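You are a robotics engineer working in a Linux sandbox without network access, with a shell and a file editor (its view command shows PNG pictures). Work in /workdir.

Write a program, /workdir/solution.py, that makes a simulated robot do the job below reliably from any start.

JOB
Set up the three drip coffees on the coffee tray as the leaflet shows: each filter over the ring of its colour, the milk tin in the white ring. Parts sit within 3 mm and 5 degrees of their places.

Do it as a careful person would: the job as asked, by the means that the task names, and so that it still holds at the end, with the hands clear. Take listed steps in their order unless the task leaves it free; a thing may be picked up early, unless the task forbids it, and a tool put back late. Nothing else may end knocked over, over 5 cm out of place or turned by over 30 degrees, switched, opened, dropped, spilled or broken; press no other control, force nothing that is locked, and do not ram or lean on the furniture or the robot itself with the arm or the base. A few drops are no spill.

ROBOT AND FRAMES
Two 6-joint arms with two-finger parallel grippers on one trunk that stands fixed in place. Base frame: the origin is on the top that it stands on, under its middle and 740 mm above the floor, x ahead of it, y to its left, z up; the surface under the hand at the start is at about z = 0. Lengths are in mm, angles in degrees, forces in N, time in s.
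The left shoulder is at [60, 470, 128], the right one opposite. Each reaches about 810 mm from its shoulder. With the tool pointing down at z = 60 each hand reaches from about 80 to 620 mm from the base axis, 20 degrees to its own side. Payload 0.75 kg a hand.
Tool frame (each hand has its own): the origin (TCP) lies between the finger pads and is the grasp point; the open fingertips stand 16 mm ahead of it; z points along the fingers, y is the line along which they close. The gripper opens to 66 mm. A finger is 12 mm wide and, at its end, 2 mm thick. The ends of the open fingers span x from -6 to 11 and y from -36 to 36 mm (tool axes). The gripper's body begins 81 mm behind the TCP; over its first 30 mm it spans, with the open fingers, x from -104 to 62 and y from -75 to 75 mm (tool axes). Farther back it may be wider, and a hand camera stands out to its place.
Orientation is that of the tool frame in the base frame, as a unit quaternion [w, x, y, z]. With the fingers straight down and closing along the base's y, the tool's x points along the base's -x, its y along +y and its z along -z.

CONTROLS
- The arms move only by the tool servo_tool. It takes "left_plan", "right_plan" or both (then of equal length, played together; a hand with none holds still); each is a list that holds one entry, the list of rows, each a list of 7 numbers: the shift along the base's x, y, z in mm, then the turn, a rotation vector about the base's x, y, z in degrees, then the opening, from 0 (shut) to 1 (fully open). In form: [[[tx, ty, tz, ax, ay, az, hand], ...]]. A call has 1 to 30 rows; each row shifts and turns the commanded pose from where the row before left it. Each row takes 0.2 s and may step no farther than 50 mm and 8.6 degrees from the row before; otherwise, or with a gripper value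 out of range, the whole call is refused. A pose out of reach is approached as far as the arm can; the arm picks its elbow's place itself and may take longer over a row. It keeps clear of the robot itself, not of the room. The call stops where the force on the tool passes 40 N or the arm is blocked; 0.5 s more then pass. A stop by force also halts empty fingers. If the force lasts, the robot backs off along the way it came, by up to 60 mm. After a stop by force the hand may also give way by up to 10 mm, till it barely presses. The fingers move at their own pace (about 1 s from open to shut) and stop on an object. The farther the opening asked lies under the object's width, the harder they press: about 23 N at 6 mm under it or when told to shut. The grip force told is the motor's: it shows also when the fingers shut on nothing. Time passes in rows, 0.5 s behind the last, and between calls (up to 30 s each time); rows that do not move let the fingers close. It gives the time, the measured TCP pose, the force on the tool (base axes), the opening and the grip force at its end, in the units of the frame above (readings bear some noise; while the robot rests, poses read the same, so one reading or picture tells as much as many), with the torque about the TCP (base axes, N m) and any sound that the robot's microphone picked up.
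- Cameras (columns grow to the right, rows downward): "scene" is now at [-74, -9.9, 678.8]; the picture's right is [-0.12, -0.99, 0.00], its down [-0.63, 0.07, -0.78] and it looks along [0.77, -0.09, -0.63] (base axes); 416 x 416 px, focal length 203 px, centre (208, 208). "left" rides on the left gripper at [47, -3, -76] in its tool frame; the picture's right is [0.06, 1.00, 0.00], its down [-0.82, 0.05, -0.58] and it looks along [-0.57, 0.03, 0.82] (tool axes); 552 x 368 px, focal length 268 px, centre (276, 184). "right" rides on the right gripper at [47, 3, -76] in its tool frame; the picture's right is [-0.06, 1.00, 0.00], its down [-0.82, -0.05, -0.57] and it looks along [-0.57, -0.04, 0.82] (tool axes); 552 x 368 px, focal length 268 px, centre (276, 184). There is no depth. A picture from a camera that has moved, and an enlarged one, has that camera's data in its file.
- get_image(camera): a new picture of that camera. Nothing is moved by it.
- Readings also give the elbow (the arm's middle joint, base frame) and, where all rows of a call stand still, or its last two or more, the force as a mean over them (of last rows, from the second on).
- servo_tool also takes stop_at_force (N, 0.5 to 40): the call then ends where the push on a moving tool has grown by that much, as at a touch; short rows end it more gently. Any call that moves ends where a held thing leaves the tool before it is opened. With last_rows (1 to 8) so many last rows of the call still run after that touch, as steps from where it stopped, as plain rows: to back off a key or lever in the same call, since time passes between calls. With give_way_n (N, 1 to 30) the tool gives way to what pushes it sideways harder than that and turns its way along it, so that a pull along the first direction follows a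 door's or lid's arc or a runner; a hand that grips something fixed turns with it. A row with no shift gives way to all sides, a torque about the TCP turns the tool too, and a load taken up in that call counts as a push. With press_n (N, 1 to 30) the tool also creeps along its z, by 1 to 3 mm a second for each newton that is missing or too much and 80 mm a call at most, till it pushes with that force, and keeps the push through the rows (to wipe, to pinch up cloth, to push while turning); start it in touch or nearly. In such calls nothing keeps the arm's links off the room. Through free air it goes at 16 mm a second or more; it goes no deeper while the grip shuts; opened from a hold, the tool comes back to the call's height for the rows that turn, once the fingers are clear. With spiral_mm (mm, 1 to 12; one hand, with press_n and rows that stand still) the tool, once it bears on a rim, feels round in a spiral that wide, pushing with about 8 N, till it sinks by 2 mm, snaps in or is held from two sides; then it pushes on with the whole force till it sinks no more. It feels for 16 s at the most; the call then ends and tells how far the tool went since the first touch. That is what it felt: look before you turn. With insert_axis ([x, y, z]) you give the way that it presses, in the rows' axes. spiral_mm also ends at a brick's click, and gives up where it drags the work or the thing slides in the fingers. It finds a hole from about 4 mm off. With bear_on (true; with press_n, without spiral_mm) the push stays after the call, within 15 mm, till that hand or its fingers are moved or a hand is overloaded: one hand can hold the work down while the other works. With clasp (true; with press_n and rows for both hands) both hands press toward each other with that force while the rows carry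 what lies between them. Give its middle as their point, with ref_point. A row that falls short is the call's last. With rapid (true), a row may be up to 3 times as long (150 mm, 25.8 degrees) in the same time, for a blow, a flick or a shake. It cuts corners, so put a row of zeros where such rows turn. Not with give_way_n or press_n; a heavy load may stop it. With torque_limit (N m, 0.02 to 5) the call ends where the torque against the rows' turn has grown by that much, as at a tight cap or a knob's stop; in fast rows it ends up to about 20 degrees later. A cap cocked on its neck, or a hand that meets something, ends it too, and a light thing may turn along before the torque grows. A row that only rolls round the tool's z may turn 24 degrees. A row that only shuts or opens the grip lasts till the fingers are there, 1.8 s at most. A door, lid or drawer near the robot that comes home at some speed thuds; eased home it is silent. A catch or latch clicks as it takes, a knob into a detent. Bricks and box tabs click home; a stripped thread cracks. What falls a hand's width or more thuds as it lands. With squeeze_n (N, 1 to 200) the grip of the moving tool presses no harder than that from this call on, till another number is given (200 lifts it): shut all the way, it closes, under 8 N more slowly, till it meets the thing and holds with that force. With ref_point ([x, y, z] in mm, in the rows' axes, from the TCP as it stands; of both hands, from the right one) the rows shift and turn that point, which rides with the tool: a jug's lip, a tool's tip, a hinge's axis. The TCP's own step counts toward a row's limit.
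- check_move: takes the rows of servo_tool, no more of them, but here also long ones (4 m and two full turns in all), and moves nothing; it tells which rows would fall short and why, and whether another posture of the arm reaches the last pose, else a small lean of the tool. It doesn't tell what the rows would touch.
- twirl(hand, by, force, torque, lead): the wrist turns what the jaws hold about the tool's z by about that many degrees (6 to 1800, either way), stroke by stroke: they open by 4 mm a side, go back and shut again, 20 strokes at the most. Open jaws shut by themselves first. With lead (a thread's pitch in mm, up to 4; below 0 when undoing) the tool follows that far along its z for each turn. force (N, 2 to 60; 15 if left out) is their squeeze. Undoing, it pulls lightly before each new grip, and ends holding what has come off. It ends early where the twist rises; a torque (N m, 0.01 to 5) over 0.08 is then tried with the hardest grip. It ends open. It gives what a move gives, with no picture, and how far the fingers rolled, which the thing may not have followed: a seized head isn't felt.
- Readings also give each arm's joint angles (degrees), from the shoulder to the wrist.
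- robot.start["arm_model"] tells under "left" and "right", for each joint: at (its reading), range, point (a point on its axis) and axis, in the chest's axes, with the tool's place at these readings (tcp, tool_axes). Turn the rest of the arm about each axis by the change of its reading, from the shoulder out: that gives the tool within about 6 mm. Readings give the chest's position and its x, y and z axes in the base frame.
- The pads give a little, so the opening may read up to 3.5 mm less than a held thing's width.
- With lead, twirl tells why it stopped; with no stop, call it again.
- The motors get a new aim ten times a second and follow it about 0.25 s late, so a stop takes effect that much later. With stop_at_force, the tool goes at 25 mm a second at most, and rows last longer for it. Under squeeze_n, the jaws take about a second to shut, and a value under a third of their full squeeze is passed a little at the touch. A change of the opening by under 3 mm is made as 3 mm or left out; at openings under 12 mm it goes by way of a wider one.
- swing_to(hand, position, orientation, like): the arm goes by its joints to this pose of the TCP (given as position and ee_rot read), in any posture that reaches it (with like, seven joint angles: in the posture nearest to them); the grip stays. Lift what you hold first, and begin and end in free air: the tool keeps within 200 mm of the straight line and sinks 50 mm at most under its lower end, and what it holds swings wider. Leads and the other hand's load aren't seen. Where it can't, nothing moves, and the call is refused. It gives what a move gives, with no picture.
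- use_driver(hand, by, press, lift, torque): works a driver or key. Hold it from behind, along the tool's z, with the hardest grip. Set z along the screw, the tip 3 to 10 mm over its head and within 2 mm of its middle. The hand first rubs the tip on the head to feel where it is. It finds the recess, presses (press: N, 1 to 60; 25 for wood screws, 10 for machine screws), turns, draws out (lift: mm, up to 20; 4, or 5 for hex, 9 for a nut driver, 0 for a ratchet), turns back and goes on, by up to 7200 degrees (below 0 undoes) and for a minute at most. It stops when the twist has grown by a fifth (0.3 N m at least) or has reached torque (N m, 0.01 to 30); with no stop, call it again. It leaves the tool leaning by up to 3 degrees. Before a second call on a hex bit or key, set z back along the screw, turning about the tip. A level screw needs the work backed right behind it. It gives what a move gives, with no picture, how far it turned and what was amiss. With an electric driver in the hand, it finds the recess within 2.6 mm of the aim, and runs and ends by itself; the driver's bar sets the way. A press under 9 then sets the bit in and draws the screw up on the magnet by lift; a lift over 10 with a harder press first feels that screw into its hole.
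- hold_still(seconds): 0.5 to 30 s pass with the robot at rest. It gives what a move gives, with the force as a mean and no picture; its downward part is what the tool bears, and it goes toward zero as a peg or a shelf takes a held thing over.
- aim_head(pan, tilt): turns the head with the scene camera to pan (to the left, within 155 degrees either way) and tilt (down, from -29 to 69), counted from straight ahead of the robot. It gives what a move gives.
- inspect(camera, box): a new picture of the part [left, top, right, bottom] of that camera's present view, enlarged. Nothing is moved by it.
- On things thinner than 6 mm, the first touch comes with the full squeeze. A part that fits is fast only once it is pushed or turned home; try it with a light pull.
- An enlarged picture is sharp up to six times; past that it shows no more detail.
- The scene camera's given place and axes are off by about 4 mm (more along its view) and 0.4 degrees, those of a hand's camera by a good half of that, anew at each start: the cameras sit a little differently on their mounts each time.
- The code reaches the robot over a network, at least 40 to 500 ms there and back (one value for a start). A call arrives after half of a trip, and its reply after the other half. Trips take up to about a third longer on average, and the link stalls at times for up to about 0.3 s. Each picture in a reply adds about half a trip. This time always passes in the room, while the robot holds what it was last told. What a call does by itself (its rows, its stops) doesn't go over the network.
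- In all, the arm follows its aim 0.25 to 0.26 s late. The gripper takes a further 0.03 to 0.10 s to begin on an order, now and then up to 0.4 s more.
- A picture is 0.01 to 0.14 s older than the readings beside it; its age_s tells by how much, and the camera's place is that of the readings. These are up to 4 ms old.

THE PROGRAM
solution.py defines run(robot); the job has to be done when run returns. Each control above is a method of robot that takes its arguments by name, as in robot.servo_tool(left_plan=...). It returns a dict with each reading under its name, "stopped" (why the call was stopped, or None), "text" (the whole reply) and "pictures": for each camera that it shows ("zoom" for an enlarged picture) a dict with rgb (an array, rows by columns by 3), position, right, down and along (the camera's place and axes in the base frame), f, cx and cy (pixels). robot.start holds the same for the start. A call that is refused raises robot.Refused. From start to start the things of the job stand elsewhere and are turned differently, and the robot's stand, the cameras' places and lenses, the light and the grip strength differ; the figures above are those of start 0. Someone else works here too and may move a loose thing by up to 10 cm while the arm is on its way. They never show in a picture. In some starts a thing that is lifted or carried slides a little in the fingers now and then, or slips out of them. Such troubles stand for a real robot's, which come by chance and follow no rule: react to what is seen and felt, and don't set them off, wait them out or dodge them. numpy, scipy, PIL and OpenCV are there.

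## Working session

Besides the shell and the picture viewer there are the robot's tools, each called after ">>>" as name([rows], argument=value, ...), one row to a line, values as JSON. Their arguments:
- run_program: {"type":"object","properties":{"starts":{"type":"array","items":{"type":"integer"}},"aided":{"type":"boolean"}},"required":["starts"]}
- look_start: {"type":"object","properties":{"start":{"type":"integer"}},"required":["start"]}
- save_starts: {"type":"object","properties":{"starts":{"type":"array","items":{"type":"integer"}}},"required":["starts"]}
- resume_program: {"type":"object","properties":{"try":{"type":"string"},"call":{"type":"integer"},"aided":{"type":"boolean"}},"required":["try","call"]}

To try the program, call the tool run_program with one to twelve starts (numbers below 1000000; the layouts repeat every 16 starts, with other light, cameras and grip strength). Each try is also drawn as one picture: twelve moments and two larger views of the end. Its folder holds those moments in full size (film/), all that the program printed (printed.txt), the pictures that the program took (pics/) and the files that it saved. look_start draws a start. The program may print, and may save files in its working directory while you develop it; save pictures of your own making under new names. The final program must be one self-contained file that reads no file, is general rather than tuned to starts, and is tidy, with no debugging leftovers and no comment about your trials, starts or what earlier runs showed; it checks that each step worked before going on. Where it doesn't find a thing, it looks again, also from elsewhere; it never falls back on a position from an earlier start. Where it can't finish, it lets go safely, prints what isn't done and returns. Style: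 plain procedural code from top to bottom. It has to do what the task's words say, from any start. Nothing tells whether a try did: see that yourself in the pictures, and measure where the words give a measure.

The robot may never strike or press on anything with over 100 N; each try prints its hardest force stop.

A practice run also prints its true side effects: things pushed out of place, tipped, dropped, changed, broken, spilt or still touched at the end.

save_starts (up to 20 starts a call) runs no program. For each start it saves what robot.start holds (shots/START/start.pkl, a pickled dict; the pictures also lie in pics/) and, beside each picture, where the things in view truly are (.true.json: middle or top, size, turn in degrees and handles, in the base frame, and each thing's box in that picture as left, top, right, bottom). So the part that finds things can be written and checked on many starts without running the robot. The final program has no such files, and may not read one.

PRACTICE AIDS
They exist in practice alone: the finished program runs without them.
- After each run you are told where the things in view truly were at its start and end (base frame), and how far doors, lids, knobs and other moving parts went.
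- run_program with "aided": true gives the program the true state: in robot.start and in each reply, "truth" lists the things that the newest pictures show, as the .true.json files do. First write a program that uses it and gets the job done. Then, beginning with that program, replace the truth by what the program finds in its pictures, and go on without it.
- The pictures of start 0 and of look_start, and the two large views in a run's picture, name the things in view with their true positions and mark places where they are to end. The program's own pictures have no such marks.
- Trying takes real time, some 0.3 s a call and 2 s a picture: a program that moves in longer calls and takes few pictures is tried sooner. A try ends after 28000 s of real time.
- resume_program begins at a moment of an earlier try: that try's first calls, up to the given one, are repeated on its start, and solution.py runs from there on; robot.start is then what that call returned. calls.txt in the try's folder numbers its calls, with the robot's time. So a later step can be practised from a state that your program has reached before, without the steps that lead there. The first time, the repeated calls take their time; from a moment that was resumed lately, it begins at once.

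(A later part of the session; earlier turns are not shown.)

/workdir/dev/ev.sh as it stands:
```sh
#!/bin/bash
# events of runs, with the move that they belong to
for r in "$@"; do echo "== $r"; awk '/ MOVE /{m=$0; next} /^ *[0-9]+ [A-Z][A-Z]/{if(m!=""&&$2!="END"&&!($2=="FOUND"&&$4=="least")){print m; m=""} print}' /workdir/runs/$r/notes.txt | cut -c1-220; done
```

>>> run_program(starts=[111,113,115,130,122,123,124,125,126,127])

```text
start 111: the program ran to its end; ended at 1026 s after 543 calls; force stops 0; side effects: none; picture: runs/024_start111/film.png
truly, at the start (base frame, mm): coffee tray middle [481.0, -18.0, 21.0], turned 90.0 degrees; small drip glass middle [377.0, -395.0, 48.0], turned 125.0 degrees; red drip plate middle [501.0, -275.0, 17.0], turned 90.0 degrees; red filter chamber middle [396.0, 141.0, 39.0], turned 180.0 degrees; coffee press disc middle [501.0, -177.0, 24.0], turned 90.0 degrees; red filter lid middle [672.0, 63.0, 20.0], turned -162.0 degrees; small drip glass middle [396.0, -275.0, 48.0], turned 90.0 degrees; gold drip plate middle [501.0, 141.0, 17.0], turned 90.0 degrees; gold filter chamber middle [396.0, -177.0, 39.0], turned 180.0 degrees; coffee press disc middle [606.0, -275.0, 24.0], turned 90.0 degrees; gold filter lid middle [621.0, -355.0, 23.0], turned 147.0 degrees; small drip glass middle [437.0, 237.0, 48.0], turned -126.0 degrees; teal drip plate middle [606.0, -177.0, 17.0], turned 90.0 degrees; teal filter chamber middle [500.0, -373.0, 39.0], turned 180.0 degrees; coffee press disc middle [644.0, 234.0, 24.0], turned 87.0 degrees; teal filter lid middle [587.0, 361.0, 23.0], turned -114.0 degrees
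truly, at the end (base frame, mm): coffee tray middle [481.0, -18.0, 21.0], turned 90.0 degrees; red drip plate middle [429.0, -69.0, 105.0], turned 129.0 degrees; red filter chamber middle [429.0, -69.0, 135.0], turned 90.0 degrees; red filter lid middle [428.0, -70.0, 175.0], turned 175.0 degrees; small drip glass middle [429.0, -71.0, 62.0], turned 107.0 degrees; gold drip plate middle [427.0, 34.0, 105.0], turned 68.0 degrees; gold filter chamber middle [428.0, 35.0, 135.0], turned -91.0 degrees; gold filter lid middle [428.0, 35.0, 175.0], turned -171.0 degrees; small drip glass middle [428.0, 34.0, 62.0], turned -147.0 degrees; teal drip plate middle [533.0, -70.0, 105.0], turned 102.0 degrees; teal filter chamber middle [533.0, -70.0, 135.0], turned -90.0 degrees; teal filter lid middle [533.0, -70.0, 175.0], turned -135.0 degrees; orange t-shirt middle [313.0, 508.0, 32.0], its own corners (two of the hem, then the upper outer ends) [[317.0, 429.0, 1.0], [309.0, 501.0, 1.0], [411.0, 557.0, 1.0], [236.0, 453.0, 1.0]], the middle of its top edge [336.0, 592.0, 5.0], 20% lying open
The glass: it isn't where it was.
The three coffees and the tin are set up.

start 113: the program ran to its end; ended at 912 s after 593 calls; force stops 0; side effects: none; picture: runs/024_start113/film.png
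truly, at the start (base frame, mm): coffee tray middle [482.0, -120.0, 21.0], turned 90.0 degrees; small drip glass middle [407.0, -514.0, 48.0], turned -143.0 degrees; red drip plate middle [505.0, -387.0, 17.0], turned -174.0 degrees; red filter chamber middle [397.0, 39.0, 39.0], turned 180.0 degrees; coffee press disc middle [532.0, -284.0, 24.0], turned -9.0 degrees; red filter lid middle [669.0, -38.0, 21.0], turned 145.0 degrees; small drip glass middle [355.0, -391.0, 48.0], turned -126.0 degrees; gold drip plate middle [502.0, 39.0, 17.0], turned 90.0 degrees; gold filter chamber middle [401.0, -299.0, 39.0], turned -6.0 degrees; coffee press disc middle [628.0, -412.0, 24.0], turned -177.0 degrees; gold filter lid middle [613.0, -547.0, 15.0], turned 148.0 degrees; small drip glass middle [604.0, 231.0, 48.0], turned -70.0 degrees; teal drip plate middle [667.0, -211.0, 15.0], turned 45.0 degrees; teal filter chamber middle [502.0, -475.0, 39.0], turned 180.0 degrees; coffee press disc middle [319.0, 170.0, 20.0], turned 58.0 degrees; teal filter lid middle [593.0, 135.0, 23.0], turned 179.0 degrees
truly, at the end (base frame, mm): coffee tray middle [482.0, -120.0, 21.0], turned 90.0 degrees; red drip plate middle [430.0, -172.0, 105.0], turned 165.0 degrees; red filter chamber middle [431.0, -172.0, 135.0], turned 89.0 degrees; red filter lid middle [430.0, -172.0, 175.0], turned 120.0 degrees; small drip glass middle [430.0, -173.0, 62.0], turned -102.0 degrees; gold drip plate middle [430.0, -68.0, 105.0], turned 71.0 degrees; gold filter chamber middle [431.0, -68.0, 135.0], turned 90.0 degrees; coffee press disc middle [430.0, -172.0, 142.0], turned -143.0 degrees; gold filter lid middle [430.0, -69.0, 175.0], turned -156.0 degrees; small drip glass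 middle [430.0, -68.0, 62.0], turned -101.0 degrees; teal drip plate middle [533.0, -171.0, 105.0], turned 53.0 degrees; teal filter chamber middle [534.0, -172.0, 135.0], turned -91.0 degrees; coffee press disc middle [432.0, -69.0, 142.0], turned 88.0 degrees; teal filter lid middle [534.0, -172.0, 175.0], turned 127.0 degrees; small milk tin middle [534.0, -68.0, 48.0], turned -106.0 degrees; orange t-shirt middle [313.0, 408.0, 32.0], its own corners (two of the hem, then the upper outer ends) [[317.0, 329.0, 1.0], [309.0, 401.0, 1.0], [411.0, 457.0, 1.0], [236.0, 353.0, 1.0]], the middle of its top edge [336.0, 492.0, 5.0], 20% lying open
The tin: it slipped out.
The three coffees and the tin are set up.

start 115: the program ran to its end; ended at 975 s after 617 calls; force stops 0; side effects: none; picture: runs/024_start115/film.png
truly, at the start (base frame, mm): coffee tray middle [482.0, -20.0, 21.0], turned 90.0 degrees; small drip glass middle [458.0, -447.0, 40.0], turned -160.0 degrees; red drip plate middle [462.0, -307.0, 17.0], turned 85.0 degrees; red filter chamber middle [628.0, 148.0, 39.0], turned 130.0 degrees; coffee press disc middle [552.0, -188.0, 24.0], turned -23.0 degrees; red filter lid middle [649.0, 21.0, 23.0], turned -75.0 degrees; small drip glass middle [369.0, -280.0, 48.0], turned -101.0 degrees; gold drip plate middle [502.0, 139.0, 17.0], turned 90.0 degrees; gold filter chamber middle [397.0, -179.0, 39.0], turned 180.0 degrees; coffee press disc middle [594.0, -275.0, 24.0], turned 144.0 degrees; gold filter lid middle [639.0, -429.0, 20.0], turned 115.0 degrees; small drip glass middle [403.0, 211.0, 48.0], turned 3.0 degrees; teal drip plate middle [644.0, -110.0, 17.0], turned 95.0 degrees; teal filter chamber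 middle [533.0, -436.0, 36.0], turned -94.0 degrees; coffee press disc middle [646.0, 304.0, 24.0], turned -59.0 degrees; teal filter lid middle [502.0, 237.0, 23.0], turned 90.0 degrees
truly, at the end (base frame, mm): coffee tray middle [482.0, -20.0, 21.0], turned 90.0 degrees; small drip glass middle [534.0, -71.0, 62.0], turned -124.0 degrees; red drip plate middle [430.0, -72.0, 105.0], turned 110.0 degrees; red filter chamber middle [430.0, -72.0, 135.0], turned 88.0 degrees; coffee press disc middle [533.0, -71.0, 142.0], turned -12.0 degrees; red filter lid middle [429.0, -72.0, 175.0], turned -64.0 degrees; small drip glass middle [430.0, -73.0, 62.0], turned -85.0 degrees; gold drip plate middle [430.0, 32.0, 105.0], turned 77.0 degrees; gold filter chamber middle [430.0, 32.0, 135.0], turned -90.0 degrees; coffee press disc middle [431.0, -71.0, 142.0], turned 171.0 degrees; gold filter lid middle [430.0, 32.0, 175.0], turned 163.0 degrees; small drip glass middle [430.0, 32.0, 62.0], turned -11.0 degrees; teal drip plate middle [534.0, -71.0, 105.0], turned 67.0 degrees; teal filter chamber middle [534.0, -71.0, 135.0], turned -88.0 degrees; coffee press disc middle [431.0, 31.0, 142.0], turned -93.0 degrees; teal filter lid middle [534.0, -72.0, 175.0], turned 101.0 degrees
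The red lid: the fingers didn't close on it.
The three coffees and the tin are set up.

start 130: the program ran to its end; ended at 4657 s after 1642 calls; force stops 0; side effects: ph tin on the floor; picture: runs/024_start130/film.png
truly, at the start (base frame, mm): coffee tray middle [482.0, -20.0, 21.0], turned 90.0 degrees; small drip glass middle [376.0, -445.0, 40.0], turned 10.0 degrees; red drip plate middle [502.0, -277.0, 17.0], turned 90.0 degrees; red filter chamber middle [391.0, 130.0, 39.0], turned 2.0 degrees; coffee press disc middle [483.0, -183.0, 24.0], turned 155.0 degrees; red filter lid middle [670.0, -22.0, 21.0], turned 14.0 degrees; small drip glass middle [390.0, -322.0, 48.0], turned 105.0 degrees; gold drip plate middle [502.0, 139.0, 17.0], turned 90.0 degrees; gold filter chamber middle [397.0, -179.0, 39.0], turned 180.0 degrees; coffee press disc middle [617.0, -308.0, 24.0], turned -168.0 degrees; gold filter lid middle [622.0, -446.0, 15.0], turned -81.0 degrees; small drip glass middle [364.0, 251.0, 48.0], turned -65.0 degrees; teal drip plate middle [635.0, -201.0, 17.0], turned 119.0 degrees; teal filter chamber middle [513.0, -440.0, 35.0], turned 72.0 degrees; coffee press disc middle [578.0, 293.0, 24.0], turned -59.0 degrees; teal filter lid middle [502.0, 237.0, 23.0], turned 90.0 degrees
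truly, at the end (base frame, mm): coffee tray middle [482.0, -20.0, 21.0], turned 90.0 degrees; small drip glass middle [534.0, -72.0, 62.0], turned 47.0 degrees; red drip plate middle [502.0, -277.0, 17.0], turned 90.0 degrees; red filter chamber middle [391.0, 130.0, 39.0], turned 2.0 degrees; coffee press disc middle [483.0, -183.0, 24.0], turned 155.0 degrees; red filter lid middle [553.0, -173.0, 23.0], turned 36.0 degrees; small drip glass middle [430.0, -73.0, 62.0], turned 128.0 degrees; gold drip plate middle [502.0, 139.0, 17.0], turned 90.0 degrees; gold filter chamber middle [397.0, -179.0, 39.0], turned 180.0 degrees; coffee press disc middle [617.0, -308.0, 24.0], turned -168.0 degrees; gold filter lid middle [622.0, -447.0, 15.0], turned -81.0 degrees; small drip glass middle [429.0, 32.0, 62.0], turned -61.0 degrees; teal drip plate middle [635.0, -201.0, 17.0], turned 119.0 degrees; teal filter chamber middle [513.0, -441.0, 35.0], turned 72.0 degrees; coffee press disc middle [578.0, 293.0, 24.0], turned -59.0 degrees; teal filter lid middle [553.0, -370.0, 23.0], turned -14.0 degrees
The tin: it slipped out.
The tin: things have moved.
The tin: it isn't where it was.
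The tin: it isn't where it was.
The tin: it isn't where it was.
The tin: it isn't where it was.
The tin: things have moved.
The glass: the fingers didn't get round it.
The tin: it isn't where it was.
The tin: it isn't where it was.
The tin: it isn't where it was.
The tin: it isn't where it was.
The glass: the fingers didn't get round it.
The tin: it isn't where it was.
Not done: there is no tin at the white ring; there is no plate at the teal ring; there is no plate at the gold ring; there is no plate at the red ring; there is no chamber at the teal ring; there is no chamber at the gold ring; there is no chamber at the red ring; there is no disc at the teal ring; there is no disc at the gold ring; there is no disc at the red ring; there is no lid at the teal ring; there is no lid at the gold ring; there is no lid at the red ring.

start 122: the program ran to its end; ended at 926 s after 562 calls; force stops 0; side effects: none; picture: runs/024_start122/film.png
truly, at the start (base frame, mm): coffee tray middle [482.0, -70.0, 21.0], turned 90.0 degrees; small drip glass middle [397.0, -425.0, 48.0], turned 90.0 degrees; red drip plate middle [512.0, -334.0, 17.0], turned 105.0 degrees; red filter chamber middle [397.0, 89.0, 39.0], turned 180.0 degrees; coffee press disc middle [673.0, -154.0, 22.0], turned 115.0 degrees; red filter lid middle [653.0, 45.0, 23.0], turned 4.0 degrees; small drip glass middle [397.0, -327.0, 48.0], turned 90.0 degrees; gold drip plate middle [502.0, 89.0, 17.0], turned 90.0 degrees; gold filter chamber middle [396.0, -254.0, 39.0], turned 175.0 degrees; coffee press disc middle [626.0, -390.0, 24.0], turned 61.0 degrees; gold filter lid middle [591.0, -499.0, 15.0], turned 49.0 degrees; small drip glass middle [317.0, 259.0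, 44.0], turned 48.0 degrees; teal drip plate middle [628.0, -293.0, 17.0], turned 170.0 degrees; teal filter chamber middle [480.0, -468.0, 39.0], turned 105.0 degrees; coffee press disc middle [417.0, 204.0, 24.0], turned -4.0 degrees; teal filter lid middle [502.0, 187.0, 23.0], turned 90.0 degrees
truly, at the end (base frame, mm): coffee tray middle [482.0, -70.0, 21.0], turned 90.0 degrees; red drip plate middle [430.0, -122.0, 105.0], turned 132.0 degrees; red filter chamber middle [430.0, -123.0, 135.0], turned -90.0 degrees; red filter lid middle [430.0, -122.0, 175.0], turned -19.0 degrees; small drip glass middle [430.0, -122.0, 62.0], turned 95.0 degrees; gold drip plate middle [430.0, -19.0, 105.0], turned 78.0 degrees; gold filter chamber middle [431.0, -19.0, 135.0], turned -90.0 degrees; gold filter lid middle [430.0, -18.0, 175.0], turned 103.0 degrees; small drip glass middle [431.0, -18.0, 62.0], turned 35.0 degrees; teal drip plate middle [533.0, -122.0, 105.0], turned -172.0 degrees; teal filter chamber middle [534.0, -122.0, 135.0], turned 88.0 degrees; teal filter lid middle [533.0, -123.0, 175.0], turned 71.0 degrees; orange t-shirt middle [313.0, 458.0, 32.0], its own corners (two of the hem, then the upper outer ends) [[317.0, 379.0, 1.0], [309.0, 451.0, 1.0], [411.0, 507.0, 1.0], [236.0, 403.0, 1.0]], the middle of its top edge [336.0, 542.0, 5.0], 20% lying open
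The three coffees and the tin are set up.

start 123: the program ran to its end; ended at 969 s after 611 calls; force stops 0; side effects: none; picture: runs/024_start123/film.png
truly, at the start (base frame, mm): coffee tray middle [490.0, -24.0, 21.0], turned 90.0 degrees; small drip glass middle [384.0, -413.0, 48.0], turned 6.0 degrees; red drip plate middle [529.0, -289.0, 17.0], turned -77.0 degrees; red filter chamber middle [406.0, 135.0, 39.0], turned 180.0 degrees; coffee press disc middle [485.0, 138.0, 24.0], turned 88.0 degrees; red filter lid middle [608.0, 150.0, 23.0], turned -76.0 degrees; small drip glass middle [403.0, -281.0, 48.0], turned 90.0 degrees; gold drip plate middle [663.0, -21.0, 17.0], turned -149.0 degrees; gold filter chamber middle [404.0, -183.0, 39.0], turned 180.0 degrees; coffee press disc middle [613.0, -282.0, 24.0], turned 90.0 degrees; gold filter lid middle [612.0, -380.0, 23.0], turned 90.0 degrees; small drip glass middle [364.0, 242.0, 48.0], turned -52.0 degrees; teal drip plate middle [614.0, -184.0, 17.0], turned 90.0 degrees; teal filter chamber middle [517.0, -412.0, 39.0], turned 171.0 degrees; coffee press disc middle [559.0, 369.0, 24.0], turned 165.0 degrees; teal filter lid middle [597.0, 257.0, 23.0], turned -154.0 degrees
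truly, at the end (base frame, mm): coffee tray middle [490.0, -25.0, 21.0], turned 90.0 degrees; small drip glass middle [542.0, -76.0, 62.0], turned 35.0 degrees; red drip plate middle [438.0, -77.0, 105.0], turned -52.0 degrees; red filter chamber middle [437.0, -77.0, 135.0], turned -93.0 degrees; red filter lid middle [438.0, -76.0, 175.0], turned -102.0 degrees; small drip glass middle [438.0, -76.0, 62.0], turned 106.0 degrees; gold drip plate middle [438.0, 28.0, 105.0], turned -82.0 degrees; gold filter chamber middle [438.0, 28.0, 135.0], turned -90.0 degrees; gold filter lid middle [437.0, 27.0, 175.0], turned 133.0 degrees; small drip glass middle [438.0, 27.0, 62.0], turned -65.0 degrees; teal drip plate middle [541.0, -77.0, 105.0], turned 101.0 degrees; teal filter chamber middle [541.0, -76.0, 135.0], turned -90.0 degrees; teal filter lid middle [542.0, -77.0, 175.0], turned 180.0 degrees; orange t-shirt middle [313.0, 508.0, 32.0], its own corners (two of the hem, then the upper outer ends) [[317.0, 429.0, 1.0], [309.0, 501.0, 1.0], [411.0, 557.0, 1.0], [236.0, 453.0, 1.0]], the middle of its top edge [336.0, 592.0, 5.0], 20% lying open; coffee leaflet middle [201.0, -89.0, 133.0], turned 82.0 degrees
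The red chamber: it has shifted too far in the fingers.
The three coffees and the tin are set up.

start 124: the program ran to its end; ended at 913 s after 627 calls; force stops 0; side effects: none; picture: runs/024_start124/film.png
truly, at the start (base frame, mm): coffee tray middle [482.0, -20.0, 21.0], turned 90.0 degrees; small drip glass middle [360.0, -408.0, 48.0], turned -169.0 degrees; red drip plate middle [502.0, -277.0, 17.0], turned 90.0 degrees; red filter chamber middle [390.0, 150.0, 39.0], turned 16.0 degrees; coffee press disc middle [523.0, -196.0, 24.0], turned -100.0 degrees; red filter lid middle [651.0, 34.0, 23.0], turned 22.0 degrees; small drip glass middle [397.0, -277.0, 48.0], turned 90.0 degrees; gold drip plate middle [502.0, 139.0, 17.0], turned 90.0 degrees; gold filter chamber middle [397.0, -179.0, 39.0], turned 180.0 degrees; coffee press disc middle [601.0, -312.0, 24.0], turned -114.0 degrees; small drip glass middle [313.0, 360.0, 44.0], turned 93.0 degrees; teal drip plate middle [674.0, -186.0, 14.0], turned -119.0 degrees; teal filter chamber middle [527.0, -409.0, 39.0], turned -104.0 degrees; coffee press disc middle [590.0, 252.0, 24.0], turned -169.0 degrees; teal filter lid middle [674.0, 228.0, 20.0], turned -76.0 degrees; small milk tin middle [581.0, 347.0, 34.0], turned 155.0 degrees
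truly, at the end (base frame, mm): coffee tray middle [482.0, -20.0, 21.0], turned 90.0 degrees; small drip glass middle [534.0, -72.0, 62.0], turned -141.0 degrees; red drip plate middle [431.0, -73.0, 105.0], turned 113.0 degrees; red filter chamber middle [430.0, -72.0, 135.0], turned 90.0 degrees; red filter lid middle [431.0, -73.0, 175.0], turned -1.0 degrees; small drip glass middle [430.0, -73.0, 62.0], turned 107.0 degrees; gold drip plate middle [430.0, 32.0, 105.0], turned 76.0 degrees; gold filter chamber middle [431.0, 32.0, 135.0], turned -89.0 degrees; gold filter lid middle [431.0, 32.0, 175.0], turned 9.0 degrees; small drip glass middle [429.0, 32.0, 62.0], turned 65.0 degrees; teal drip plate middle [535.0, -73.0, 105.0], turned -104.0 degrees; teal filter chamber middle [534.0, -72.0, 135.0], turned -91.0 degrees; teal filter lid middle [533.0, -72.0, 175.0], turned -103.0 degrees; orange t-shirt middle [313.0, 508.0, 32.0], its own corners (two of the hem, then the upper outer ends) [[317.0, 429.0, 1.0], [309.0, 501.0, 1.0], [411.0, 557.0, 1.0], [236.0, 453.0, 1.0]], the middle of its top edge [336.0, 592.0, 5.0], 20% lying open; coffee leaflet middle [196.0, -134.0, 133.0], turned 87.0 degrees
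The disc: it slipped out.
The disc: it isn't where it was.
The three coffees and the tin are set up.

start 125: the program ran to its end; ended at 970 s after 653 calls; force stops 0; side effects: none; picture: runs/024_start125/film.png
truly, at the start (base frame, mm): coffee tray middle [482.0, -70.0, 21.0], turned 90.0 degrees; small drip glass middle [390.0, -495.0, 44.0], turned 121.0 degrees; red drip plate middle [502.0, -327.0, 17.0], turned 90.0 degrees; red filter chamber middle [397.0, 89.0, 39.0], turned 180.0 degrees; coffee press disc middle [502.0, -229.0, 24.0], turned 90.0 degrees; red filter lid middle [672.0, 108.0, 20.0], turned 158.0 degrees; small drip glass middle [412.0, -371.0, 48.0], turned 163.0 degrees; gold drip plate middle [668.0, -38.0, 15.0], turned -159.0 degrees; gold filter chamber middle [371.0, -247.0, 39.0], turned 26.0 degrees; coffee press disc middle [609.0, -352.0, 24.0], turned -178.0 degrees; gold filter lid middle [647.0, -442.0, 23.0], turned 26.0 degrees; small drip glass middle [606.0, 282.0, 48.0], turned 122.0 degrees; teal drip plate middle [671.0, -205.0, 14.0], turned -174.0 degrees; teal filter chamber middle [491.0, -482.0, 37.0], turned 172.0 degrees; coffee press disc middle [558.0, 178.0, 24.0], turned -38.0 degrees; teal filter lid middle [415.0, 198.0, 23.0], turned -179.0 degrees
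truly, at the end (base frame, mm): coffee tray middle [482.0, -70.0, 21.0], turned 90.0 degrees; red drip plate middle [430.0, -121.0, 105.0], turned 115.0 degrees; red filter chamber middle [430.0, -122.0, 135.0], turned -90.0 degrees; red filter lid middle [430.0, -122.0, 175.0], turned 131.0 degrees; small drip glass middle [429.0, -122.0, 62.0], turned -170.0 degrees; gold drip plate middle [430.0, -19.0, 105.0], turned -161.0 degrees; gold filter chamber middle [430.0, -18.0, 135.0], turned 90.0 degrees; gold filter lid middle [430.0, -18.0, 175.0], turned 75.0 degrees; small drip glass middle [430.0, -18.0, 62.0], turned 89.0 degrees; teal drip plate middle [534.0, -122.0, 105.0], turned -158.0 degrees; teal filter chamber middle [534.0, -122.0, 135.0], turned -89.0 degrees; teal filter lid middle [535.0, -122.0, 175.0], turned 160.0 degrees; orange t-shirt middle [313.0, 458.0, 32.0], its own corners (two of the hem, then the upper outer ends) [[317.0, 379.0, 1.0], [309.0, 451.0, 1.0], [411.0, 507.0, 1.0], [236.0, 403.0, 1.0]], the middle of its top edge [336.0, 542.0, 5.0], 20% lying open
The disc: it slipped out.
The three coffees and the tin are set up.

start 126: the program ran to its end; ended at 1057 s after 656 calls; force stops 0; side effects: none; picture: runs/024_start126/film.png
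truly, at the start (base frame, mm): coffee tray middle [487.0, -26.0, 21.0], turned 89.0 degrees; small drip glass middle [357.0, -396.0, 48.0], turned -137.0 degrees; red drip plate middle [503.0, -284.0, 17.0], turned 89.0 degrees; red filter chamber middle [405.0, 134.0, 39.0], turned 179.0 degrees; coffee press disc middle [677.0, -88.0, 22.0], turned -30.0 degrees; red filter lid middle [655.0, 41.0, 23.0], turned 22.0 degrees; small drip glass middle [408.0, -281.0, 48.0], turned 15.0 degrees; gold drip plate middle [510.0, 132.0, 17.0], turned 89.0 degrees; gold filter chamber middle [400.0, -184.0, 39.0], turned 179.0 degrees; coffee press disc middle [644.0, -333.0, 24.0], turned -139.0 degrees; gold filter lid middle [633.0, -427.0, 23.0], turned 44.0 degrees; small drip glass middle [372.0, 244.0, 48.0], turned -173.0 degrees; teal drip plate middle [610.0, -187.0, 17.0], turned 89.0 degrees; teal filter chamber middle [512.0, -450.0, 31.0], turned -45.0 degrees; coffee press disc middle [609.0, 307.0, 24.0], turned 172.0 degrees; teal filter lid middle [511.0, 230.0, 23.0], turned 89.0 degrees
truly, at the end (base frame, mm): coffee tray middle [487.0, -26.0, 21.0], turned 89.0 degrees; small drip glass middle [435.0, -78.0, 62.0], turned -104.0 degrees; red drip plate middle [436.0, -79.0, 105.0], turned 113.0 degrees; red filter chamber middle [436.0, -78.0, 135.0], turned 89.0 degrees; red filter lid middle [436.0, -77.0, 175.0], turned 8.0 degrees; small drip glass middle [540.0, -79.0, 62.0], turned 26.0 degrees; gold drip plate middle [436.0, 26.0, 105.0], turned 74.0 degrees; gold filter chamber middle [436.0, 26.0, 135.0], turned -91.0 degrees; coffee press disc middle [538.0, -81.0, 142.0], turned -113.0 degrees; gold filter lid middle [436.0, 26.0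, 175.0], turned 92.0 degrees; small drip glass middle [436.0, 26.0, 62.0], turned 173.0 degrees; teal drip plate middle [538.0, -79.0, 105.0], turned 100.0 degrees; teal filter chamber middle [538.0, -80.0, 135.0], turned -92.0 degrees; coffee press disc middle [437.0, 28.0, 142.0], turned 138.0 degrees; teal filter lid middle [538.0, -80.0, 175.0], turned 40.0 degrees; small milk tin middle [540.0, 24.0, 48.0], turned 70.0 degrees
The three coffees and the tin are set up.

start 127: the program ran to its end; ended at 764 s after 512 calls; force stops 0; side effects: none; picture: runs/024_start127/film.png
truly, at the start (base frame, mm): coffee tray middle [481.0, -18.0, 21.0], turned 90.0 degrees; small drip glass middle [377.0, -395.0, 48.0], turned 125.0 degrees; red drip plate middle [501.0, -275.0, 17.0], turned 90.0 degrees; red filter chamber middle [396.0, 141.0, 39.0], turned 180.0 degrees; coffee press disc middle [501.0, -177.0, 24.0], turned 90.0 degrees; red filter lid middle [672.0, 63.0, 20.0], turned -162.0 degrees; small drip glass middle [396.0, -275.0, 48.0], turned 90.0 degrees; gold drip plate middle [501.0, 141.0, 17.0], turned 90.0 degrees; gold filter chamber middle [396.0, -177.0, 39.0], turned 180.0 degrees; coffee press disc middle [606.0, -275.0, 24.0], turned 90.0 degrees; gold filter lid middle [621.0, -355.0, 23.0], turned 147.0 degrees; small drip glass middle [437.0, 237.0, 48.0], turned -126.0 degrees; teal drip plate middle [606.0, -177.0, 17.0], turned 90.0 degrees; teal filter chamber middle [500.0, -373.0, 39.0], turned 180.0 degrees; coffee press disc middle [644.0, 234.0, 24.0], turned 87.0 degrees; teal filter lid middle [587.0, 361.0, 23.0], turned -114.0 degrees
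truly, at the end (base frame, mm): coffee tray middle [481.0, -18.0, 21.0], turned 90.0 degrees; red drip plate middle [429.0, -70.0, 105.0], turned 138.0 degrees; red filter chamber middle [429.0, -70.0, 135.0], turned 90.0 degrees; red filter lid middle [428.0, -69.0, 175.0], turned -161.0 degrees; small drip glass middle [429.0, -71.0, 62.0], turned 107.0 degrees; gold drip plate middle [429.0, 35.0, 105.0], turned 69.0 degrees; gold filter chamber middle [429.0, 35.0, 135.0], turned -89.0 degrees; gold filter lid middle [428.0, 34.0, 175.0], turned -173.0 degrees; small drip glass middle [429.0, 35.0, 62.0], turned -144.0 degrees; teal drip plate middle [533.0, -69.0, 105.0], turned 102.0 degrees; teal filter chamber middle [533.0, -69.0, 135.0], turned -89.0 degrees; teal filter lid middle [532.0, -69.0, 175.0], turned -134.0 degrees; orange t-shirt middle [313.0, 508.0, 32.0], its own corners (two of the hem, then the upper outer ends) [[317.0, 429.0, 1.0], [309.0, 501.0, 1.0], [411.0, 557.0, 1.0], [236.0, 453.0, 1.0]], the middle of its top edge [336.0, 592.0, 5.0], 20% lying open
The three coffees and the tin are set up.
```

```bash
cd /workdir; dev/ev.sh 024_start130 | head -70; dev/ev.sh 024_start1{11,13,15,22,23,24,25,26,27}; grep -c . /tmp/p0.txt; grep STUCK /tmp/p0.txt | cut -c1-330
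```

```text
== 024_start130
 13 FOUND 16 least 0.59
 86 MOVE t190 tin: [674. 253.   5.] -> white left lean 40 take 0 put 0 cost 8
100 STOPPED servo_tool stopped in row 10 (left hand): the held thing left the tool; the commanded pose is now the measured one
100 SOUND thud, thud
101 FORGET tin: [669.8 252.7  58.3]
103 TROUBLE it slipped out
103 RESURVEY
138 FOUND []
138 FOUND []
138 HANDSEARCH [('tin', None)]
140 FOUND []
142 FOUND [('tin:', [517.0, 56.0, 64.0], [-0.25, 0.36, 0.9], 0.64)]
144 AGAIN tin: 0.43>0.43 [0. 0. 0.] [0. 0. 0.]
144 MOVE t287 tin: [522.  47.  39.] -> [502. 241.   8.] left lean 0 take 0 put 0 cost 9
146 AGAIN tin: 0.36>0.52 [  3.1 -11.1 -10.1] [-5.  -3.9  0.4]
146 TROUBLE things have moved
146 RESURVEY
181 FORGET tin: [525.7  34.6  30.1]
181 FOUND []
181 FOUND [('tin:', [500.0, 32.0, 65.0], [-0.46, -0.03, 0.89], 0.42)]
183 AGAIN tin: 0.27>0.27 [0. 0. 0.] [0. 0. 0.]
183 FORGET tin: [511.6  32.7  42. ]
183 FOUND []
183 HANDSEARCH [('tin', None)]
185 FOUND [('tin:', [415.0, 55.0, 64.0], [-0.18, 0.46, 0.87], 0.77)]
187 AGAIN tin: 0.45>0.45 [0. 0. 0.] [0. 0. 0.]
187 MOVE t370 tin: [419.  42.  42.] -> [502. 259.   8.] left lean 0 take 0 put 0 cost 9
189 AGAIN tin: 0.36>0.36 [0. 0. 0.] [0. 0. 0.]
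189 FORGET tin: [417.9  42.9  41.2]
189 TROUBLE it isn't where it was
189 RESURVEY
223 FOUND []
223 FOUND []
223 HANDSEARCH [('tin', None)]
225 FOUND [('tin:', [508.0, 51.0, 66.0], [-0.46, 0.24, 0.86], 0.57)]
227 AGAIN tin: 0.38>0.38 [0. 0. 0.] [0. 0. 0.]
227 FORGET tin: [518.7  44.9  41.9]
229 FOUND [('tin:', [416.0, 55.0, 64.0], [-0.19, 0.45, 0.87], 0.63)]
231 AGAIN tin: 0.39>0.39 [0. 0. 0.] [0. 0. 0.]
231 FORGET tin: [420.4  43.2  41.9]
233 FOUND [('tin:', [508.0, 55.0, 67.0], [-0.4, 0.38, 0.83], 0.56)]
235 AGAIN tin: 0.43>0.54 [ 5.5  5.  14. ] [ -6.6 -13.7   4.4]
235 MOVE t485 tin: [524.  50.  59.] -> [502. 241.   8.] left lean 8 take 48 put 0 cost 15
237 AGAIN tin: 0.28>0.28 [0. 0. 0.] [0. 0. 0.]
237 FORGET tin: [524.5  50.   59.3]
237 TROUBLE it isn't where it was
237 RESURVEY
272 FOUND []
272 FOUND []
272 HANDSEARCH [('tin', None)]
274 FOUND [('tin:', [511.0, -23.0, 53.0], [-0.16, -0.14, 0.98], 0.53)]
277 AGAIN tin: 0.29>0.56 [-17.8   5.5  -9.7] [-10.2  11.8   0.3]
277 MOVE t563 tin: [497. -14.  18.] -> [502. 241.   8.] left lean 32 take 0 put 0 cost 13
281 AGAIN tin: 0.15>0.15 [0. 0. 0.] [0. 0. 0.]
281 FORGET tin: [497.  -13.8  17.9]
281 TROUBLE it isn't where it was
281 RESURVEY
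316 FOUND []
316 FOUND []
316 HANDSEARCH [('tin', None)]
318 FOUND [('tin:', [517.0, -87.0, 65.0], [-0.51, -0.3, 0.8], 0.66)]
320 AGAIN tin: 0.32>0.51 [ 2.7 -5.3 -7.3] [  6.3 -10.   -0.2]
320 MOVE t641 tin: [533. -84.  37.] -> [484. 295.   8.] left lean 52 take -36 put -36 cost 30
324 AGAIN tin: 0.21>0.21 [0. 0. 0.] [0. 0. 0.]
324 FORGET tin: [533.  -84.5  37.2]
324 TROUBLE it isn't where it was
324 RESURVEY
359 FOUND []
359 FOUND []
== 024_start111
 15 FOUND 16 least 0.56
 72 MOVE t168 glass: [437. 239.   8.] -> gold left lean 14 take 0 put 0 cost 1
 76 AGAIN glass: 0.12>0.12 [0. 0. 0.] [0. 0. 0.]
 76 FORGET glass: [437.1 238.6   8. ]
 76 TROUBLE it isn't where it was
 76 RESURVEY
123 FOUND []
123 FOUND [('glass:', [424.0, 295.0, 48.0], [-0.0, 0.0, 1.0], 0.74)]
469 MOVE t931 lid:red [669.  64.   5.] -> red left lean 58 take 0 put 0 cost 27
495 RESURVEY
543 END cpu 77
== 024_start113
 13 FOUND 15 least 0.69
 24 HANDSEARCH [('plate', 'gold')]
 26 FOUND [('plate:gold', [503.0, 36.0, 16.0], [0.0, 0.0, 1.0], 0.77)]
121 MOVE t240 tin: [412. 144.   8.] -> white left lean 48 take -16 put 0 cost 12
133 STOPPED servo_tool stopped in row 11 (left hand): the held thing left the tool; the commanded pose is now the measured one
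134 FORGET tin: [410.8 143.4  57.4]
136 TROUBLE it slipped out
136 RESURVEY
170 FOUND [('tin:', [404.0, 144.0, 34.0], [-0.0, 0.0, 1.0], 0.94)]
537 MOVE t867 lid:red [ 431. -436.    8.] -> red right lean 8 take 0 put 0 cost 0
559 RESURVEY
593 END cpu 91
== 024_start115
 13 FOUND 16 least 0.63
510 MOVE t881 lid:red [ 374. -387.    8.] -> red right lean 19 take 0 put 0 cost 1
522 FORGET lid:red [ 373.5 -387.     8.4]
522 TROUBLE the fingers didn't close on it
522 RESURVEY
556 FOUND [('lid:red', [437.0, -335.0, 22.0], [-0.0, 0.0, 1.0], 1.03)]
556 MOVE t907 lid:red [ 437. -335.    8.] -> red right lean 19 take 0 put 0 cost 1
582 RESURVEY
617 END cpu 57
== 024_start122
 15 FOUND 16 least 0.61
499 MOVE t864 lid:red [650.  43.   8.] -> red left lean 52 take 0 put 0 cost 15
523 RESURVEY
562 END cpu 62
== 024_start123
 15 FOUND 16 least 0.70
309 MOVE t564 chamber:red [405. 138.   8.] -> red left lean 40 take -84 put 17 cost 14
325 ASIDE
332 TROUBLE it has shifted too far in the fingers
332 RESURVEY
539 MOVE t904 lid:red [607. 152.   8.] -> red left lean 40 take 0 put 0 cost 8
563 RESURVEY
611 END cpu 69
== 024_start124
 15 FOUND 16 least 0.72
 69 MOVE t133 glass: [ 365. -402.    8.] -> teal right lean 28 take 0 put 0 cost 2
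 73 AGAIN glass: 0.58>0.58 [0. 0. 0.] [0. 0. 0.]
186 MOVE t328 plate:red [ 507. -271.    8.] -> red right lean 14 take 0 put 0 cost 1
208 AGAIN plate:red 0.46>0.46 [0. 0. 0.] [0. 0. 0.]
208 REDO off [-1.3 -1.8] dz 2.2 tilt 4.3  
208 MOVE t367 plate:red [434. -67.  96.] -> red right lean 14 take 0 put 0 cost 1
210 AGAIN plate:red 0.33>0.76 [ 2.9 -0.   0.5] [-0.6 -1.1  0. ]
250 MOVE t425 chamber:gold [ 402. -173.    8.] -> gold right lean 36 take -60 put 18 cost 8
252 AGAIN chamber:gold 0.58>0.58 [0. 0. 0.] [0. 0. 0.]
296 MOVE t503 disc: [ 606. -306.    8.] -> teal right lean 32 take 0 put 0 cost 10
300 AGAIN disc: 0.48>0.63 [-0.4 -0.1  1.4] [ 0.7 -1.6 -0. ]
308 STOPPED servo_tool stopped in row 10 (right hand): the held thing left the tool; the commanded pose is now the measured one
309 FORGET disc: [ 606.4 -304.9  115.7]
311 TROUBLE it slipped out
311 RESURVEY
358 FOUND [('disc:', [609.0, -301.0, 24.0], [-0.0, 0.0, 1.0], 1.08)]
358 MOVE t540 disc: [ 609. -301.    8.] -> teal right lean 32 take 0 put 0 cost 10
360 AGAIN disc: 0.00>0.00 [0. 0. 0.] [0. 0. 0.]
360 FORGET disc: [ 609.5 -301.5    8. ]
360 TROUBLE it isn't where it was
360 RESURVEY
407 FOUND [('disc:', [540.0, -289.0, 24.0], [-0.0, 0.0, 1.0], 1.12)]
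407 MOVE t588 disc: [ 528. -190.    8.] -> teal right lean 32 take 0 put 0 cost 10
409 AGAIN disc: 0.58>0.58 [0. 0. 0.] [0. 0. 0.]
554 MOVE t852 lid:red [486. 249.   8.] -> red left lean 40 take -16 put 0 cost 7
579 RESURVEY
627 END cpu 104
== 024_start125
 15 FOUND 16 least 0.65
370 MOVE t634 disc: [ 497. -229.    8.] -> teal right lean 28 take 16 put 0 cost 6
382 STOPPED servo_tool stopped in row 11 (right hand): the held thing left the tool; the commanded pose is now the measured one
382 SOUND thud
383 FORGET disc: [ 461.5 -245.5  145.9]
385 TROUBLE it slipped out
385 RESURVEY
432 FOUND []
432 FOUND [('disc:', [472.0, -239.0, 32.0], [0.33, 0.12, 0.94], 0.91)]
580 MOVE t913 lid:red [667. 107.   6.] -> red left lean 55 take 0 put 0 cost 19
605 RESURVEY
653 END cpu 129
== 024_start126
 13 FOUND 16 least 0.59
150 MOVE t308 tin: [366. 352.   8.] -> white left lean 32 take 0 put 0 cost 3
175 AGAIN tin: 0.57>0.68 [-0.1 -0.1  0. ] [-0.2 -0.  -0. ]
175 MOVE t352 glass: [ 406. -281.    8.] -> teal right lean 24 take 0 put 0 cost 2
179 AGAIN glass: 0.57>0.57 [0. 0. 0.] [0. 0. 0.]
326 MOVE t598 chamber:teal [ 511. -451.   -3.] -> teal right lean 28 take 72 put -11 cost 8
329 AGAIN chamber:teal 0.42>0.81 [-1.   1.6  0.7] [ 0.1 -0.2 -1.5]
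378 MOVE t675 chamber:red [397. 148.   8.] -> red left lean 36 take 0 put -0 cost 8
402 REDO off [ 1.6 -1.6] dz -0.6 tilt 0.7 yaw -1.4 
593 MOVE t1000 lid:red [ 586. -288.    8.] -> red right lean 19 take 0 put 0 cost 1
621 RESURVEY
656 END cpu 73
== 024_start127
 15 FOUND 16 least 0.60
194 MOVE t330 chamber:teal [ 499. -371.    8.] -> teal right lean 32 take -48 put 14 cost 6
215 EASE FAILED 7 [0.5 1.3 5. ] tilt 1.7
436 MOVE t705 lid:red [669.  64.   5.] -> red left lean 61 take 0 put 24 cost 27
464 RESURVEY
512 END cpu 49
80
178 t41 n17 liT(497,238)>(476,-21) l28 c17 | liT(476,-21)>(404,-370) r19 c10 | PUSH liR[628. -24.] | STUCK [('liR', [628.0, -24.0])]
```

```bash
cd /workdir; ls; wc -l src/*.py
```

```text
__pycache__
dev
pics
runs
shots
solution.py
src
src_v0
src_v1
src_v2
src_v3
src_v4
start0
viz
    19 src/a_head.py
   184 src/b_shapes.py
   240 src/c_vision.py
   128 src/d_arm.py
   378 src/e_survey.py
   544 src/f_plan.py
   214 src/g_motion.py
   226 src/h_look.py
   202 src/i_track.py
   242 src/j_job.py
  2377 total
```

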